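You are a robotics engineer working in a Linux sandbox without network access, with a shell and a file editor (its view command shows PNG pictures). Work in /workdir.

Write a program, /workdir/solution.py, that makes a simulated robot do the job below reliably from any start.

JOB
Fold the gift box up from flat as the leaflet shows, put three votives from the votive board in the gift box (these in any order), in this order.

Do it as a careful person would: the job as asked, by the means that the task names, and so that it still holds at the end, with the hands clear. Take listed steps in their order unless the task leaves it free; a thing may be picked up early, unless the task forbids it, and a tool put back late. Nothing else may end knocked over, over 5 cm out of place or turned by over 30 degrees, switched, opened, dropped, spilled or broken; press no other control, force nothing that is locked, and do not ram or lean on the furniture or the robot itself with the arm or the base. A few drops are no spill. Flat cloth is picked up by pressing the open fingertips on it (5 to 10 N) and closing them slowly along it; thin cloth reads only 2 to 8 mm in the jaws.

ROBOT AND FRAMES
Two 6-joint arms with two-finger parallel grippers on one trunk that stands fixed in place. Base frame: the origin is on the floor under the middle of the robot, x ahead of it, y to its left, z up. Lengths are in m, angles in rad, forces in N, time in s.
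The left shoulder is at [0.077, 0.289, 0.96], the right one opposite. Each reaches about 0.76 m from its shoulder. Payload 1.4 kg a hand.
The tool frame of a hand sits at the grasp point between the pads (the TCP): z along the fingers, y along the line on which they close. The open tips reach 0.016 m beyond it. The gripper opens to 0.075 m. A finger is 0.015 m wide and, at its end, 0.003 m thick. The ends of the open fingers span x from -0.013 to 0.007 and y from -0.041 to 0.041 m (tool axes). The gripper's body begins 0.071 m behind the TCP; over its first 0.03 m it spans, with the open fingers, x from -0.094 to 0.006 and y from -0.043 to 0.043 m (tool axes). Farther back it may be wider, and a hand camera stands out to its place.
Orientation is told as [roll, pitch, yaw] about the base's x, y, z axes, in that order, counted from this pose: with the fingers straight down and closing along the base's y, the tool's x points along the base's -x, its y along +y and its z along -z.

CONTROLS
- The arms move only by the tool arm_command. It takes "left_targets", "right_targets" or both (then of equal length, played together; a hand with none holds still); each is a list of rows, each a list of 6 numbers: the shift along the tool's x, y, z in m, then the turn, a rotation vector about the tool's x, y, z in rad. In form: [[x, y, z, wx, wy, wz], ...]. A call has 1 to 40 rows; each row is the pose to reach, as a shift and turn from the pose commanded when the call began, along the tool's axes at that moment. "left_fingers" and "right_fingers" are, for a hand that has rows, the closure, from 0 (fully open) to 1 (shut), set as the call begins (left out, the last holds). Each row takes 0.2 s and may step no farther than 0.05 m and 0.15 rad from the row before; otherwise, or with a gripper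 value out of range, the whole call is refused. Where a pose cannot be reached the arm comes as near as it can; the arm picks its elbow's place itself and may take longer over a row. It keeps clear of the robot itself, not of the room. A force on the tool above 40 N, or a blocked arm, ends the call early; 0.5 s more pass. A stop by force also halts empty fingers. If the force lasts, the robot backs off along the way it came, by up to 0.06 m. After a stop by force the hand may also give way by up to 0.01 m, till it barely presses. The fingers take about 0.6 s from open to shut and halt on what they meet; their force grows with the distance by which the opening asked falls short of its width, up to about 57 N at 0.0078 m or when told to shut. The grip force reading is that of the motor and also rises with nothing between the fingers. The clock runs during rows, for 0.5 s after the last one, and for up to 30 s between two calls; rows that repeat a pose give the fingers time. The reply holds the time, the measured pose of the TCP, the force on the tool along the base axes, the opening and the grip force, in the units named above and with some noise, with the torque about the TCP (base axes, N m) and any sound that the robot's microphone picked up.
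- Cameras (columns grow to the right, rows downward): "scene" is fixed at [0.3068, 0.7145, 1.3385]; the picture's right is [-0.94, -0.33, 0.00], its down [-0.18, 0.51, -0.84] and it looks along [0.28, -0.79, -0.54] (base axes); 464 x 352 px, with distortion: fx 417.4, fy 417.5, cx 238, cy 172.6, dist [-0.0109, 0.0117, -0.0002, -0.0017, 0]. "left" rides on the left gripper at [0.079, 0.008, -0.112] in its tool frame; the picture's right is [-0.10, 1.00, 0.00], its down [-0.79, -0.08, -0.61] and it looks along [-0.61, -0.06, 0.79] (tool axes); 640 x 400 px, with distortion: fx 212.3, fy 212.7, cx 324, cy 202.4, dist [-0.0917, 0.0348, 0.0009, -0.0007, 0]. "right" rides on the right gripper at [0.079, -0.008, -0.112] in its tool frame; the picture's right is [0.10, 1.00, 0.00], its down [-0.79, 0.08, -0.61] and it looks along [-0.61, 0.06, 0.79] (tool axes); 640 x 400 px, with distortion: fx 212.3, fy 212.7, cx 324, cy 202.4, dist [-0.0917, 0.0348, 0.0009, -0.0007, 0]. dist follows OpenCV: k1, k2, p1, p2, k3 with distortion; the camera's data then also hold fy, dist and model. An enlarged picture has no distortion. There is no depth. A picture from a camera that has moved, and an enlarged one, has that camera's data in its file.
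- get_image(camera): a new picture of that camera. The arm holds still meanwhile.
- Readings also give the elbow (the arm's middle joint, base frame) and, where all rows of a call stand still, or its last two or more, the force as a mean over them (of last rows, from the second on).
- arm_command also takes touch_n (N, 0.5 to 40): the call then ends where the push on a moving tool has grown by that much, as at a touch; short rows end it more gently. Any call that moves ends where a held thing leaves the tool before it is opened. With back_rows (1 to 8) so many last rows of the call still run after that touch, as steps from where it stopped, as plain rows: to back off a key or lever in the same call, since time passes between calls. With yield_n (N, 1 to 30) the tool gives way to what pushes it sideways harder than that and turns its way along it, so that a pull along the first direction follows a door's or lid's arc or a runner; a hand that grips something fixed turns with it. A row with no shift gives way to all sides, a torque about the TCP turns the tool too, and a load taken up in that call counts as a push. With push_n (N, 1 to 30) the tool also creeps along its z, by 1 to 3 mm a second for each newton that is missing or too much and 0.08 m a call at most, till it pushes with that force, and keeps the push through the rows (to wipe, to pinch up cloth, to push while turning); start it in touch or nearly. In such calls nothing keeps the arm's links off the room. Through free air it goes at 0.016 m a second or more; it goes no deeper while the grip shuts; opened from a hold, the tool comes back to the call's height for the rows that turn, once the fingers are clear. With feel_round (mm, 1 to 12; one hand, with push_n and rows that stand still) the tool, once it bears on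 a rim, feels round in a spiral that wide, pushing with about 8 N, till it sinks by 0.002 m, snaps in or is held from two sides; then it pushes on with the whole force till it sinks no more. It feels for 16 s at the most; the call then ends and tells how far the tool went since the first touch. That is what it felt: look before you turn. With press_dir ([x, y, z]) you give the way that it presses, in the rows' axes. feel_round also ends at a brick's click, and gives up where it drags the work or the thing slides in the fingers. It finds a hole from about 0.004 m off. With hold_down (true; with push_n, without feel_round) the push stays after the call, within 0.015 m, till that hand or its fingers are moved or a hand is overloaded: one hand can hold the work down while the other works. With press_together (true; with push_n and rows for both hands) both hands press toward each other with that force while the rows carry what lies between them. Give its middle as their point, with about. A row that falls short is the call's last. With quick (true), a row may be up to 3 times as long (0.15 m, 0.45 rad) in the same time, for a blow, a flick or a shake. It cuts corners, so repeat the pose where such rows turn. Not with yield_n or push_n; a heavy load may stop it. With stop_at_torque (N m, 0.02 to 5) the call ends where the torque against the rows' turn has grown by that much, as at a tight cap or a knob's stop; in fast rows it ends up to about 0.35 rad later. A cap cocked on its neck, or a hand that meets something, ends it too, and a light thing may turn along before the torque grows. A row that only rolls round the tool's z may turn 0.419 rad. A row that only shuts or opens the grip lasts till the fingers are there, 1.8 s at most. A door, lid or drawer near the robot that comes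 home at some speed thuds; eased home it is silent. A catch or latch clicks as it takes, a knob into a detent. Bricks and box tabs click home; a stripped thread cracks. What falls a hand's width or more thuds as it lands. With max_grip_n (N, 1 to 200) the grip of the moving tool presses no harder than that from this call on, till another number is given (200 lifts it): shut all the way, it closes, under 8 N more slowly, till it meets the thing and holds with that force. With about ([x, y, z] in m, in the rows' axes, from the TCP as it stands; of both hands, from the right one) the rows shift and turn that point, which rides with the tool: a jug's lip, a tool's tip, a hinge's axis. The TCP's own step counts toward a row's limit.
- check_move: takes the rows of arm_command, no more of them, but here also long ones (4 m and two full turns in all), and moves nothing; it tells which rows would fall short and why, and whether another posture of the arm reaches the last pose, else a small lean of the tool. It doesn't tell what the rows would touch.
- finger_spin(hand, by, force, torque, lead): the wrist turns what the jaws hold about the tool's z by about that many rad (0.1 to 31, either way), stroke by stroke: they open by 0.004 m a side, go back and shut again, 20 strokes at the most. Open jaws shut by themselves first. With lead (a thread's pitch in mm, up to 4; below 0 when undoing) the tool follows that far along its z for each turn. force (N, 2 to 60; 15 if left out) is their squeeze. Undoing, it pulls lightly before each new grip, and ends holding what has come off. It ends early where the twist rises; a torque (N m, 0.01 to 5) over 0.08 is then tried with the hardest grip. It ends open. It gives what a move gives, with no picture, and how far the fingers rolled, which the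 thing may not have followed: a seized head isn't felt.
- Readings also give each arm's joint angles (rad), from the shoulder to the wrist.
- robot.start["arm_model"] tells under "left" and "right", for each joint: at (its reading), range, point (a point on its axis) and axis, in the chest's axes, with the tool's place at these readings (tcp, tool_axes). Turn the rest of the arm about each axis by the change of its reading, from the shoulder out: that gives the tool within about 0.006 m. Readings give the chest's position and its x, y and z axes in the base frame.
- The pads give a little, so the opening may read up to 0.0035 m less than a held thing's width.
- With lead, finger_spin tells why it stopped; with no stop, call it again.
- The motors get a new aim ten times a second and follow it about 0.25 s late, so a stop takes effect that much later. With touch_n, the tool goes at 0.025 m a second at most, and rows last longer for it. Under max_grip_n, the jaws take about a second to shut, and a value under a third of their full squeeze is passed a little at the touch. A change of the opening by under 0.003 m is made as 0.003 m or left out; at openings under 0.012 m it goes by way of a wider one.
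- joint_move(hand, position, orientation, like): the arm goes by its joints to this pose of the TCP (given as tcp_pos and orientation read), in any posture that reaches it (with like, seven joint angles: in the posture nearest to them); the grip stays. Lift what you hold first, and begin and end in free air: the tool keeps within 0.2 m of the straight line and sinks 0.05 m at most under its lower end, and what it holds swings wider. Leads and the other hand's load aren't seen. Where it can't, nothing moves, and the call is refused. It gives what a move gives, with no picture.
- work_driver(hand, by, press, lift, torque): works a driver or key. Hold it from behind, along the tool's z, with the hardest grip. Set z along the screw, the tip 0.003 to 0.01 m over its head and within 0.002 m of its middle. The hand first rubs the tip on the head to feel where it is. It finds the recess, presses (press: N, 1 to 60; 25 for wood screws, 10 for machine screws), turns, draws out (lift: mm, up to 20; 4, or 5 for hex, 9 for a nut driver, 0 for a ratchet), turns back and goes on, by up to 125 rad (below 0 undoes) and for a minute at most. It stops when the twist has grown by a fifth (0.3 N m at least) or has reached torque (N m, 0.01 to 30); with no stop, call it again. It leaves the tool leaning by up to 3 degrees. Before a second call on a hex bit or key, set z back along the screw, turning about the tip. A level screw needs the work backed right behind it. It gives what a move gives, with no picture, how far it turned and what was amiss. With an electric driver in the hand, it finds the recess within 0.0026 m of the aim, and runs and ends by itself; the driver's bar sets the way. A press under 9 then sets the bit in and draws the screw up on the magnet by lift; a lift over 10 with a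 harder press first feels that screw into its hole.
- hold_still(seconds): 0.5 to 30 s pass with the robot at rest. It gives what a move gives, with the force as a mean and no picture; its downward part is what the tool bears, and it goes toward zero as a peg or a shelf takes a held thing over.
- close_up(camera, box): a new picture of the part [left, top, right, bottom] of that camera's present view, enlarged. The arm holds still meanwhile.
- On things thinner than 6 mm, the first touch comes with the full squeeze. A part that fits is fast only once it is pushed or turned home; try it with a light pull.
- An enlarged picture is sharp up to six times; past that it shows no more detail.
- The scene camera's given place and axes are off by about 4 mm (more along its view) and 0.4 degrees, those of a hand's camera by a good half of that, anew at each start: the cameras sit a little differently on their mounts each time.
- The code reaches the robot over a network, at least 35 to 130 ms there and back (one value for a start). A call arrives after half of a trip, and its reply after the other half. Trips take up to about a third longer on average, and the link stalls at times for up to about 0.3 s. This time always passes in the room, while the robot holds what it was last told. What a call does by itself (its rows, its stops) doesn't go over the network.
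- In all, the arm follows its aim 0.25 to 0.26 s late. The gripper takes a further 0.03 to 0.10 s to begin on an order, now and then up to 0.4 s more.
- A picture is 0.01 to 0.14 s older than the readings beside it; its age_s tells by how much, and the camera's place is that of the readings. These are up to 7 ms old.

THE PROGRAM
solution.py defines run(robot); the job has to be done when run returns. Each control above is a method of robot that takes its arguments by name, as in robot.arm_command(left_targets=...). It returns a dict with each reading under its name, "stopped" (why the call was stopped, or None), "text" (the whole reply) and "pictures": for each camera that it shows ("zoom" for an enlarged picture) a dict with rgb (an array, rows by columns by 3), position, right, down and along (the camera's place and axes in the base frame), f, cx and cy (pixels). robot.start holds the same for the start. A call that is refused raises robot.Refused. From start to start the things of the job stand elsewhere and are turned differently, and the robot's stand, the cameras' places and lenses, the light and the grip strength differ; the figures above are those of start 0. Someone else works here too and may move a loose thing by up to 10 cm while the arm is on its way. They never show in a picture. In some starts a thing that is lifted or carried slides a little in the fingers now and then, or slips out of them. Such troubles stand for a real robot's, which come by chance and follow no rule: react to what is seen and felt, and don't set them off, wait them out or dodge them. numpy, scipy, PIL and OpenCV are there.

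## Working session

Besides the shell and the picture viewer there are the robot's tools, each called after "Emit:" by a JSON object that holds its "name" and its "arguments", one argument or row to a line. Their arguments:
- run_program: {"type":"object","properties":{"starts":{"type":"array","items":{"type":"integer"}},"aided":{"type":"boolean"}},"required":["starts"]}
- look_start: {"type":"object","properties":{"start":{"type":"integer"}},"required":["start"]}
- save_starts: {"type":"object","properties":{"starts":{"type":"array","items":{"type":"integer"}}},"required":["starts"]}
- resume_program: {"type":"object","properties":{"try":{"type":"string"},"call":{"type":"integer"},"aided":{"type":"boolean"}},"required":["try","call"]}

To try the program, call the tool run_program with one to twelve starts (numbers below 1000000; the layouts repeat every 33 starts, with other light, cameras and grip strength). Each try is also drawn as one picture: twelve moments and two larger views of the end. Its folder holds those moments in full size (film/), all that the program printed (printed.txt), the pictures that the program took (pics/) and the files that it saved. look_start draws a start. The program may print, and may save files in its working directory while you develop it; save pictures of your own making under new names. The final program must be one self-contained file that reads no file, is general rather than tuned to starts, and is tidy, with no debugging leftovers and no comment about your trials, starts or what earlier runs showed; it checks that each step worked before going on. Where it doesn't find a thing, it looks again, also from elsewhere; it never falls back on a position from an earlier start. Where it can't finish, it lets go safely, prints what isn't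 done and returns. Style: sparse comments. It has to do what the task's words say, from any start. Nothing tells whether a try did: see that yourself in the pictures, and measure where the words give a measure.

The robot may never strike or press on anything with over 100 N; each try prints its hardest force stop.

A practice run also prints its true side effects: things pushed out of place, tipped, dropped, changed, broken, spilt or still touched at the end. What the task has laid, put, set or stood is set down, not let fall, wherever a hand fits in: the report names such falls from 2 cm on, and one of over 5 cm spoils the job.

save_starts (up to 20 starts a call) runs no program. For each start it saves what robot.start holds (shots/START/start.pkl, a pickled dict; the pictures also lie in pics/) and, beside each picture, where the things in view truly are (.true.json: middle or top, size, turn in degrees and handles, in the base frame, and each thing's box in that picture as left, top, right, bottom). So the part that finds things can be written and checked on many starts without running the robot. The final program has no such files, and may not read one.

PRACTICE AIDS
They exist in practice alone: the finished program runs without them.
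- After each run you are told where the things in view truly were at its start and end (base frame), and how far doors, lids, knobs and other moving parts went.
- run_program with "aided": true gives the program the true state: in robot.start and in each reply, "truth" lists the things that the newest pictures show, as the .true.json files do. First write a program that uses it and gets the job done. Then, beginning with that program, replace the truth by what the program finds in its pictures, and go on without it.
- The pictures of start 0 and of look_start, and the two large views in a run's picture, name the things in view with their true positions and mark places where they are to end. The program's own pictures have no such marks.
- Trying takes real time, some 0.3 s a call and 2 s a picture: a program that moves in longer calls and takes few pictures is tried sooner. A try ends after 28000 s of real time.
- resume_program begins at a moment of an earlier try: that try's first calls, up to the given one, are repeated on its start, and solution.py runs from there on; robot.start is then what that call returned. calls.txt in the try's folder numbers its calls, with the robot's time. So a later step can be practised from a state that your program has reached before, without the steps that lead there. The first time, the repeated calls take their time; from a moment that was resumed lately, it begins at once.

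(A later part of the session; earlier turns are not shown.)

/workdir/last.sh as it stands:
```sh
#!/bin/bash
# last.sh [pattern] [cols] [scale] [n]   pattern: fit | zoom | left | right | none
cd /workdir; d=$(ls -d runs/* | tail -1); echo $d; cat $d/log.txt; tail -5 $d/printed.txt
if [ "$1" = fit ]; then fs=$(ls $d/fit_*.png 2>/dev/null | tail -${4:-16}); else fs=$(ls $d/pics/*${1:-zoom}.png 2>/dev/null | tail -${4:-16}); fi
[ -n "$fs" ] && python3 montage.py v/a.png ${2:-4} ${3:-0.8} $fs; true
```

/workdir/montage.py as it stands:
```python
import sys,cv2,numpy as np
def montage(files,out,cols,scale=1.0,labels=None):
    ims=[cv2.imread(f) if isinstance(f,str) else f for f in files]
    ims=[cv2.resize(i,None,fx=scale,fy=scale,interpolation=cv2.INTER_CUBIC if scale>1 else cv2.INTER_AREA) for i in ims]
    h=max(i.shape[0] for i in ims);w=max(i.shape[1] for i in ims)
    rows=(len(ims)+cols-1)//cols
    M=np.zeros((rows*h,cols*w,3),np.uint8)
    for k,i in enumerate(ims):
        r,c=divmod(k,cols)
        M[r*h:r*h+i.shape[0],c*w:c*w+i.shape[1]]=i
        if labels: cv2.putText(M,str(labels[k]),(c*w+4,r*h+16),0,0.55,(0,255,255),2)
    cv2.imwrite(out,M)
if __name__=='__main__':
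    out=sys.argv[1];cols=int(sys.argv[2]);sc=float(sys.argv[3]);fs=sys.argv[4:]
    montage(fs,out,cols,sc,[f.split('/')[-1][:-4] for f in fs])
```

```bash
cd /workdir; ./last.sh zoom 4 0.6
```

```text
runs/043_start12
tips [array([269.4, 176.9, 384.3, 166.6]), array([269.5, 176.6, 384.2, 166.6])]
r12: +[-37.6 101.3 12.5] -[-38.0 38.8 0.0] al 11.3 w 63.8 N 10 F [ 0  5 23] bw=19 box 0.384 0.186 -91
   q [ 16.8  37.2 109.1  24.2  89.9 -73.3] tau [ 0.5  8.1  7.   0.9 -0.7  0.5] | every row is in reach | ["left joints allow a turn about the tool's z of: [0.698, -3.491]"]
r15: +[-37.9 100.4 15.5] -[-38.3 38.8 -0.2] al 14.3 w 63.6 N 8 F [ 1  6 23] bw=23 box 0.384 0.186 -91
   q [ 17.2  35.4 113.   19.3  90.8 -73.1] tau [ 0.5  7.9  7.5  1.2 -0.8  0.6] | every row is in reach | ["left joints allow a turn about the tool's z of: [0.698, -3.491]"]
r17: +[-38.1 99.4 17.5] -[-38.4 38.5 -0.2] al 16.2 w 63.4 N 15 F [ 0  5 22] bw=26 box 0.384 0.186 -91
   q [ 17.5  34.2 115.6  16.1  91.4 -72.9] tau [ 0.6  7.9  7.6  1.4 -0.8  0.6] | every row is in reach | ["left joints allow a turn about the tool's z of: [0.698, -3.491]"]
r19: +[-38.1 98.1 19.3] -[-38.5 38.4 -0.4] al 18.3 w 62.9 N 13 F [ 1  6 22] bw=28 box 0.384 0.186 -91
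   q [ 17.7  33.  118.3  12.5  91.9 -72.9] tau [ 0.6  8.   7.4  1.7 -0.8  0.6] | every row is in reach | ["left joints allow a turn about the tool's z of: [0.698, -3.491]"]
r21: +[-38.2 97.0 21.1] -[-38.6 38.2 -0.5] al 20.2 w 62.6 N 12 F [-1  6 22] bw=30 box 0.384 0.186 -91
   q [ 18.   32.1 120.7   9.2  92.5 -72.8] tau [ 0.7  8.   7.6  1.9 -0.8  0.7] | every row is in reach | ["left joints allow a turn about the tool's z of: [0.698, -3.491]"]
r23: +[-38.3 95.8 22.8] -[-38.6 37.9 -0.6] al 22.0 w 62.4 N 10 F [ 0  6 22] bw=33 box 0.384 0.186 -91
   q [ 18.3  31.2 122.9   6.1  93.1 -72.7] tau [ 0.7  7.9  8.   2.  -0.9  0.7] | every row is in reach | ["left joints allow a turn about the tool's z of: [0.698, -3.491]"]
r25: +[-38.4 94.7 24.5] -[-38.8 37.9 -0.9] al 24.1 w 62.2 N 8 F [ 1  6 21] bw=35 box 0.384 0.186 -91
   q [ 18.6  30.4 125.4   2.5  93.7 -72.8] tau [ 0.8  8.   7.8  2.3 -0.9  0.8] | every row is in reach | ["left joints allow a turn about the tool's z of: [0.698, -3.491]"]
  TEXT stopped in row 1 (left hand): the arm was blocked (hand on something outside); the commanded pose is now the measured one
r27: +[-37.1 97.7 29.8] -[-37.1 49.4 4.2] al 27.9 w 54.7 N 0 F [0 1 1] bw=34 box 0.379 0.186 -91
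   q [ 19.   29.8 127.4  -2.5  95.  -72.5] tau [0. 0. 0. 0. 0. 0.] | every row is in reach | ["left joints allow a turn about the tool's z of: [0.698, -3.491]"]
```

```bash
cd /workdir && ls && wc -l src/*.py && cat mk.sh last.sh
```

```text
__pycache__
body.py
body2.py
bodyBF.pkl
cal.py
cal2.py
cal3.py
cal4.py
caldata.pkl
fr.py
last.sh
layout.py
mk.sh
montage.py
old
pics
reach.py
runs
shots
solution.py
src
start0
tipcal.py
tools.py
v
vt.py
vt1.py
  160 src/arm.py
  120 src/base.py
  252 src/box.py
   77 src/dev.py
   30 src/e15.py
   28 src/e16.py
   22 src/e17.py
   22 src/e18.py
    3 src/e19.py
   19 src/e20.py
    5 src/e21.py
   21 src/e22.py
    9 src/e23.py
   76 src/flat.py
  183 src/job.py
 1027 total
#!/bin/bash
cd /workdir; cat src/base.py src/box.py src/arm.py $(ls src/job*.py) src/dev.py src/$1.py > solution.py; python3 -m py_compile solution.py
#!/bin/bash
# last.sh [pattern] [cols] [scale] [n]   pattern: fit | zoom | left | right | none
cd /workdir; d=$(ls -d runs/* | tail -1); echo $d; cat $d/log.txt; tail -5 $d/printed.txt
if [ "$1" = fit ]; then fs=$(ls $d/fit_*.png 2>/dev/null | tail -${4:-16}); else fs=$(ls $d/pics/*${1:-zoom}.png 2>/dev/null | tail -${4:-16}); fi
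[ -n "$fs" ] && python3 montage.py v/a.png ${2:-4} ${3:-0.8} $fs; true
```

```bash
cd /workdir && cat src/base.py src/box.py
```

```text
import numpy as np
import cv2
from scipy.spatial.transform import Rotation as Rot

DOWN = np.diag([-1.0, 1.0, -1.0])
SIDES = ("left", "right")


def unit(v):
    v = np.asarray(v, float)
    return v / np.linalg.norm(v)


def pose(R=np.eye(3), p=(0, 0, 0)):
    T = np.eye(4)
    T[:3, :3] = R
    T[:3, 3] = p
    return T


def inv(T):
    return pose(T[:3, :3].T, -T[:3, :3].T @ T[:3, 3])


def rot(v):
    return cv2.Rodrigues(np.asarray(v, float).reshape(3, 1))[0]


def rotvec(R):
    return Rot.from_matrix(R).as_rotvec()


def apply(T, pts):
    return np.asarray(pts, float) @ T[:3, :3].T + T[:3, 3]


def rpy(r, p, y):
    return Rot.from_euler("xyz", [r, p, y]).as_matrix() @ DOWN


def between(A, B, s):
    R = A[:3, :3] @ rot(s * rotvec(A[:3, :3].T @ B[:3, :3]))
    return pose(R, A[:3, 3] + s * (B[:3, 3] - A[:3, 3]))


class Cam:
    def __init__(self, pic):
        self.rgb = np.ascontiguousarray(pic["rgb"])
        R = np.array([pic["right"], pic["down"], pic["along"]], float).T
        u, _, vt = np.linalg.svd(R)
        self.T = pose(u @ vt, pic["position"])
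        self.f = np.array([pic["f"], pic.get("fy", pic["f"])])
        self.c = np.array([pic["cx"], pic["cy"]])
        self.dist = np.array(pic.get("dist", np.zeros(5)), float)
        self.h, self.w = self.rgb.shape[:2]

    def pixels(self, q):
        z = np.maximum(q[..., 2], 1e-4)
        x, y = q[..., 0] / z, q[..., 1] / z
        k1, k2, p1, p2, k3 = self.dist
        r2 = np.minimum(x * x + y * y, 6.0)
        g = 1 + r2 * (k1 + r2 * (k2 + r2 * k3))
        xd = x * g + 2 * p1 * x * y + p2 * (r2 + 2 * x * x)
        yd = y * g + p1 * (r2 + 2 * y * y) + 2 * p2 * x * y
        return np.stack([xd, yd], -1) * self.f + self.c

    def project(self, pts, T=None):
        return self.pixels(apply(inv(self.T if T is None else T), pts))

    def rays(self, px):
        K = np.array([[self.f[0], 0, self.c[0]], [0, self.f[1], self.c[1]], [0, 0, 1]])
        px = np.asarray(px, float).reshape(-1, 1, 2)
        stop = (cv2.TERM_CRITERIA_COUNT, 30, 0)
        n = cv2.undistortPointsIter(px, K, self.dist, None, None, stop).reshape(-1, 2)
        return np.c_[n, np.ones(len(n))]

    def on_level(self, px, z, T=None):
        T = self.T if T is None else T
        d = self.rays(px) @ T[:3, :3].T
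        return T[:3, 3] + d * ((z - T[2, 3]) / d[:, 2])[:, None]


class Chain:
    """Forward and inverse kinematics of one arm from the given joint model."""

    def __init__(self, model, chest):
        keep = [i for i, a in enumerate(model["axis"]) if np.linalg.norm(a) > 0.5]
        self.keep = keep
        self.at = np.array(model["at"])[keep]
        self.range = np.array(model["range"])[keep]
        self.axis = np.array([unit(model["axis"][i]) for i in keep])
        self.point = np.array(model["point"])[keep] + chest
        u, _, vt = np.linalg.svd(np.array(model["tool_axes"]).T)
        self.tool = pose(u @ vt, np.array(model["tcp"]) + chest)

    def forward(self, q):
        T = np.eye(4)
        axes, points = [], []
        for a, p, d in zip(self.axis, self.point, q - self.at):
            axes.append(T[:3, :3] @ a)
            points.append(apply(T, p))
            R = rot(a * d)
            T = T @ pose(R, p - R @ p)
        return T @ self.tool, np.array(axes), np.array(points)

    def solve(self, goal, q, margin=0.03, weight=0.05):
        """Nearest joints to q for the pose, and the miss; at a limit the turn gives way first."""
        low, high = self.range[:, 0] + margin, self.range[:, 1] - margin
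        q = np.clip(q, low, high)
        for _ in range(40):
            T, axes, points = self.forward(q)
            e = np.r_[goal[:3, 3] - T[:3, 3], weight * rotvec(goal[:3, :3] @ T[:3, :3].T)]
            J = np.c_[np.cross(axes, T[:3, 3] - points), weight * axes].T
            for _ in range(2):
                dq = np.linalg.solve(J.T @ J + (1e-6 + 0.02 * e @ e + 0.002 * np.linalg.norm(e)) * np.eye(6), J.T @ e)
                J = J * ~((q <= low) & (dq < 0) | (q >= high) & (dq > 0))
            if np.linalg.norm(e) < 2e-5 or np.abs(dq).max() < 1e-4:
                break
            q = np.clip(q + dq / max(1, np.abs(dq).max() / 0.4), low, high)
        return q, np.linalg.norm(e)


HALF = 0.0014


def blank():
    """The panels as {name: (parent, hinge point, hinge axis, outline)}, drawn flat in the box frame."""
    def strip(u0, v0, u1, v1):
        return [(u0, -v0), (u1, -v1), (u1, v1), (u0, v0)]

    parts = {"base": (None, (0, 0), (1, 0), strip(-103.1, 56.5, 103.1, 56.5))}
    ear = np.array([(99.8, 59.5), (151.7, 59.5), (151.7, 92), (128, 106.2), (99.8, 107.4)])
    for s in (-1, 1):
        parts["wall", s] = ("base", (0, s * 56.5), (s, 0), np.add(strip(-99.8, 26.45, 99.8, 26.45), (0, s * 82.95)))
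        for e in (-1, 1):
            parts["ear", s, e] = (("wall", s), (e * 99.8, 0), (0, -e), ear * (e, s))
    for e in (-1, 1):
        parts["outer", e] = ("base", (e * 103.1, 0), (0, -e), strip(e * 103.1, 57.9, e * 156.2, 57.9))
        parts["top", e] = (("outer", e), (e * 156.2, 0), (0, -e), strip(e * 156.2, 54.2, e * 163.1, 54.2))
        parts["inner", e] = (("top", e), (e * 163.1, 0), (0, -e), strip(e * 163.1, 54.2, e * 212.8, 51))
    return {k: (parent, np.r_[np.divide(at, 1000), HALF], np.r_[axis, 0.0],
                np.c_[np.divide(outline, 1000), np.full(len(outline), HALF)])
            for k, (parent, at, axis, outline) in parts.items()}


PANELS = blank()
NAMES = list(PANELS)
CREASE = {k: 3 + i for i, k in enumerate(NAMES) if i}
PLACE = [0, 1, 3]
OFFSET = {"left": slice(16, 22), "right": slice(28, 34)}
MOUNT = {"left": slice(22, 28), "right": slice(34, 40)}
PLAY = slice(40, 46)
APEXES = np.array([(0.005, -0.0395, 0.016), (0.005, 0.0395, 0.016)])


def rim_points(step=0.005):
    """Points along all panel edges: panel index, place, direction, outward normal."""
    rows = []
    for i, (name, (_, _, _, outline)) in enumerate(PANELS.items()):
        for a, b in zip(outline, np.roll(outline, -1, 0)):
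            length, d = np.linalg.norm(b - a), unit(b - a)
            n = np.cross(d, (0, 0, 1))
            n *= np.sign(n @ (a - outline.mean(0)))
            for s in np.linspace(0.004, length - 0.004, int(length / step) - 1) if length > 0.012 else []:
                p = a + d * s
                if abs(p[0]) < 0.21 or not 0.017 < abs(p[1]) < 0.043:
                    rows.append(np.r_[i, p, d, n])
    rows = np.array(rows)
    return rows[:, 0].astype(int), rows[:, 1:4], rows[:, 4:7], rows[:, 7:]


RIM = rim_points()
PRISMS = [np.vstack([o + (0, 0, HALF), o - (0, 0, HALF)]) for _, _, _, o in PANELS.values()]
CARRIES = np.eye(len(NAMES), dtype=bool)
for _i, _name in enumerate(NAMES[1:], 1):
    CARRIES[:, _i] |= CARRIES[:, NAMES.index(PANELS[_name][0])]


def box_frame(x):
    return pose(rot((0, 0, x[3])), x[:3])


def panel_frames(x):
    frames = {"base": box_frame(x)}
    for name in NAMES[1:]:
        parent, at, axis, _ = PANELS[name]
        R = rot(axis * x[CREASE[name]])
        frames[name] = frames[parent] @ pose(R, at - R @ at)
    return np.array(list(frames.values()))


def sample(img, px):
    px = px.astype(np.float32)
    return cv2.remap(img, px[..., 0], px[..., 1], cv2.INTER_LINEAR, borderMode=cv2.BORDER_REPLICATE)


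class View:
    """A hand camera's picture, with the joints at which it was taken."""
    SIZE, FOCAL, MIDDLE = (500, 760), 210.0, np.array([380.0, 250.0])

    def __init__(self, cam, arm):
        self.cam, self.arm, self.q = cam, arm, arm.q.copy()
        a = cv2.GaussianBlur(cam.rgb.astype(np.float32), (0, 0), 0.7)
        self.light = a.mean(2)
        self.tint = 0.6 * a[..., 1] + 0.4 * a[..., 2] - a[..., 0]
        self.teal = (self.tint > 0.3 * a[..., 1] + 4) & (a[..., 1] > 0.75 * a[..., 2])
        bright = self.light > 0.42 * np.percentile(self.light, 85)
        vote = np.where(self.teal, 1.0, -1.0 * bright).astype(np.float32)
        grid = (np.dstack(np.mgrid[:self.SIZE[0], :self.SIZE[1]][::-1]) - self.MIDDLE) / self.FOCAL
        px = cam.pixels(np.dstack([grid, np.ones(self.SIZE)])).astype(np.float32)
        self.vote = cv2.remap(vote, px[..., 0], px[..., 1], cv2.INTER_LINEAR)

    def place(self, x):
        side = self.arm.side
        T, axes, points = self.arm.chain.forward(self.q + x[OFFSET[side]] + x[PLAY])
        m = x[MOUNT[side]]
        return T @ self.arm.camera @ pose(rot(m[3:]), m[:3]), axes, points

    def fingertips(self):
        """Pixels of the open fingers' tips."""
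        green, found = self.cam.rgb[..., 1].astype(np.float32), []
        grid = np.dstack(np.mgrid[-10:16:0.25, -12:12:0.25][::-1])
        for px in self.cam.pixels(apply(inv(self.arm.camera), APEXES)):
            patch = sample(green, px + grid)
            dark = patch < (np.percentile(patch[-12:], 15) + np.percentile(patch[:12], 30)) / 2
            labels = cv2.connectedComponents(dark.astype(np.uint8))[1]
            finger = labels == np.bincount(labels[-1], dark[-1]).argmax()
            top = finger.any(1).argmax()
            found.append(px + (grid[top:top + 4][finger[top:top + 4]][:, 0].mean(), grid[top, 0, 1]))
        return np.array(found)

    def plain(self, q):
        return np.clip(q[..., :2] / np.maximum(q[..., 2:], 0.005) * self.FOCAL + self.MIDDLE, -2e4, 2e4)

    def draw(self, frames):
        mask = np.zeros(self.SIZE, np.uint8)
        for T, prism in zip(frames, PRISMS):
            hull = cv2.convexHull(np.round(self.plain(apply(T, prism)) * 8).astype(np.int32))
            cv2.fillConvexPoly(mask, hull, 1, shift=3)
        return mask

    def overlap(self, x, to_camera):
        mask = self.draw(to_camera @ panel_frames(x))
        return cv2.mean(self.vote, mask)[0] * cv2.countNonZero(mask)

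    def edges(self, x, reach):
        """Where the box's outline shows within reach pixels of the model's: panel, flat point, normal, pixel."""
        frames = inv(self.place(x)[0]) @ panel_frames(x)
        panel, p, d, n = RIM
        R, cam = frames[panel, :3, :3], self.cam
        q = np.einsum("nij,nj->ni", R, p) + frames[panel, :3, 3]
        across = np.cross(q, np.einsum("nij,nj->ni", R, d))
        across *= np.sign(np.einsum("ni,nij,nj->n", across, R, n))[:, None] / np.linalg.norm(across, axis=1)[:, None]
        face = np.sign((across * R[:, :, 2]).sum(1))[:, None] * HALF
        p, q = p + face * (0, 0, 1), q + face * R[:, :, 2]
        beyond = np.round(self.plain(q + across * q[:, 2:] * 2.5 / self.FOCAL)).astype(int)
        beyond = np.clip(beyond, 0, np.array(self.SIZE[::-1]) - 1)
        px = cam.pixels(q)
        keep = (self.draw(frames)[beyond[:, 1], beyond[:, 0]] == 0) & (q[:, 2] > 0.04)
        keep &= (np.abs(q[:, :2]) < 1.9 * q[:, 2:]).all(1) & (px > 4).all(1) & (px < (cam.w - 5, cam.h - 5)).all(1)
        if not keep.any():
            return panel[keep], p[keep], px[keep], px[keep]
        along = cam.pixels(q + np.einsum("nij,nj->ni", R, d) * 5e-4) - px
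        normal = along[:, ::-1] * (1, -1) / (np.linalg.norm(along, axis=1)[:, None] + 1e-9)
        normal *= np.sign((normal * (cam.pixels(q + across * 5e-4) - px)).sum(1))[:, None]
        panel, p, px, normal = panel[keep], p[keep], px[keep], normal[keep]
        s = np.arange(-reach - 4, reach + 4.01, 0.5)
        line = px[:, None] + s[None, :, None] * normal[:, None]
        tint, light = sample(self.tint, line), sample(self.light, line)
        drop = tint[:, :-4] - tint[:, 4:]
        i, k = np.arange(len(px)), drop[:, 6:-6].argmax(1) + 6
        a, b, c = drop[i, k - 1], drop[i, k], drop[i, k + 1]
        hit = px + normal * (s[k + 2] + 0.5 * np.clip(0.5 * (a - c) / np.minimum(a - 2 * b + c, -1e-6), -1, 1))[:, None]
        inside, outside = tint[i, k - 6], tint[i, k + 10]
        ok = (b > 8) & (inside > 12) & (outside < 0.15 * inside) & (light[i, k + 10] > 1.1 * light[i, k - 6] + 8)
        ok &= (hit > 4).all(1) & (hit < (cam.w - 5, cam.h - 5)).all(1)
        return panel[ok], p[ok], normal[ok], hit[ok]

    def misfit(self, x, panel, p, normal, hit):
        """Pixel distances of the matched edge points and their derivatives by the state."""
        C, axes, points = self.place(x)
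        frames = panel_frames(x)
        w = np.einsum("nij,nj->ni", frames[panel, :3, :3], p) + frames[panel, :3, 3]
        q = apply(inv(C), w)
        px = self.cam.pixels(q)
        slope = np.stack([((self.cam.pixels(q + e) - px) * normal).sum(1) for e in np.eye(3) * 1e-5], 1) / 1e-5
        g = slope @ C[:3, :3].T
        turn = lambda axis, at: (np.cross(axis, w - at) * g).sum(1)
        J = np.zeros((len(w), len(x)))
        J[:, :3], J[:, 3] = g, turn((0, 0, 1), x[:3])
        for i, name in enumerate(NAMES[1:], 1):
            _, at, axis, _ = PANELS[name]
            J[:, CREASE[name]] = turn(frames[i, :3, :3] @ axis, apply(frames[i], at)) * CARRIES[i, panel]
        side = self.arm.side
        J[:, OFFSET[side]] = J[:, PLAY] = -np.stack([turn(a, at) for a, at in zip(axes, points)], 1)
        J[:, MOUNT[side]] = -np.c_[slope, np.cross(q, slope)]
        return ((px - hit) * normal).sum(1), J


class Belief:
    """Gaussian estimate of the box's place and creases and of both arms' joint offsets and camera mounts."""

    def __init__(self):
        arm = np.r_[np.full(6, 0.03), 0.002, 0.002, 0.003, np.full(3, 0.005)]
        self.x = np.zeros(46)
        self.cov = np.diag(np.r_[0.1, 0.1, 0.01, 1.0, np.full(12, 0.003), arm, arm, np.full(6, 0.003)] ** 2)

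    @property
    def frame(self):
        return box_frame(self.x)

    def angle(self, *name):
        return np.degrees(self.x[CREASE[name]])

    def forget(self, index, sigma):
        index = np.arange(len(self.x))[index]
        self.cov[index, :] = self.cov[:, index] = 0
        self.cov[index, index] = np.square(sigma)

    def expect(self, name, degrees, spread):
        self.x[CREASE[name]] = np.radians(degrees)
        self.forget([CREASE[name]], np.radians(spread))

    def sight_fingers(self, views):
        """Ties a camera's mount to its hand by where the fingertips show."""
        view = views[0]
        seen, index = np.median([v.fingertips() for v in views], 0).ravel(), MOUNT[view.arm.side]

        def expected(m):
            return view.cam.pixels(apply(inv(view.arm.camera @ pose(rot(m[3:]), m[:3])), APEXES)).ravel()

        miss, J = seen - expected(self.x[index]), np.zeros((4, len(self.x)))
        J[:, index] = np.array([expected(self.x[index] + d) - expected(self.x[index]) for d in np.eye(6) * 1e-5]).T / 1e-5
        if np.abs(miss).max() < 11:
            gain = self.cov @ J.T @ np.linalg.inv(J @ self.cov @ J.T + 0.2 * np.eye(4))
            self.x, self.cov = self.x + gain @ miss, self.cov - gain @ J @ self.cov

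    def climb(self, view, x, index, steps, rounds=4):
        """Pattern search for the state whose silhouette covers the most teal."""
        to_camera = inv(view.place(x)[0])
        best, steps = view.overlap(x, to_camera), np.array(steps, float)
        for _ in range(rounds):
            for _ in range(12):
                before = best
                for i, step in zip(index, steps):
                    for sign in (1, -1):
                        y = x.copy()
                        y[i] += sign * step
                        score = view.overlap(y, to_camera)
                        if score > best + 2:
                            x, best = y, score
                            break
                if best == before:
                    break
            steps /= 2
        return x, best

    def refine(self, view, x, reaches):
        """Edge fit from x. Returns the state, its covariance and the number of edge points that agree."""
        info = np.linalg.inv(self.cov)
        H, r = info, np.zeros(0)
        for reach in reaches:
            match = view.edges(x, reach)
            if len(match[0]) < 12:
                return x, self.cov, 0
            scale = max(0.6, reach / 6)
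            for _ in range(3):
                r, J = view.misfit(x, *match)
                weight = 1 / (1 + (r / scale) ** 2) / (2 * scale) ** 2
                H = info + J.T @ (J * weight[:, None])
                x = x - np.linalg.solve(H, info @ (x - self.x) + J.T @ (weight * r))
        return x, np.linalg.inv(H), int((np.abs(r) < 1).sum())
```

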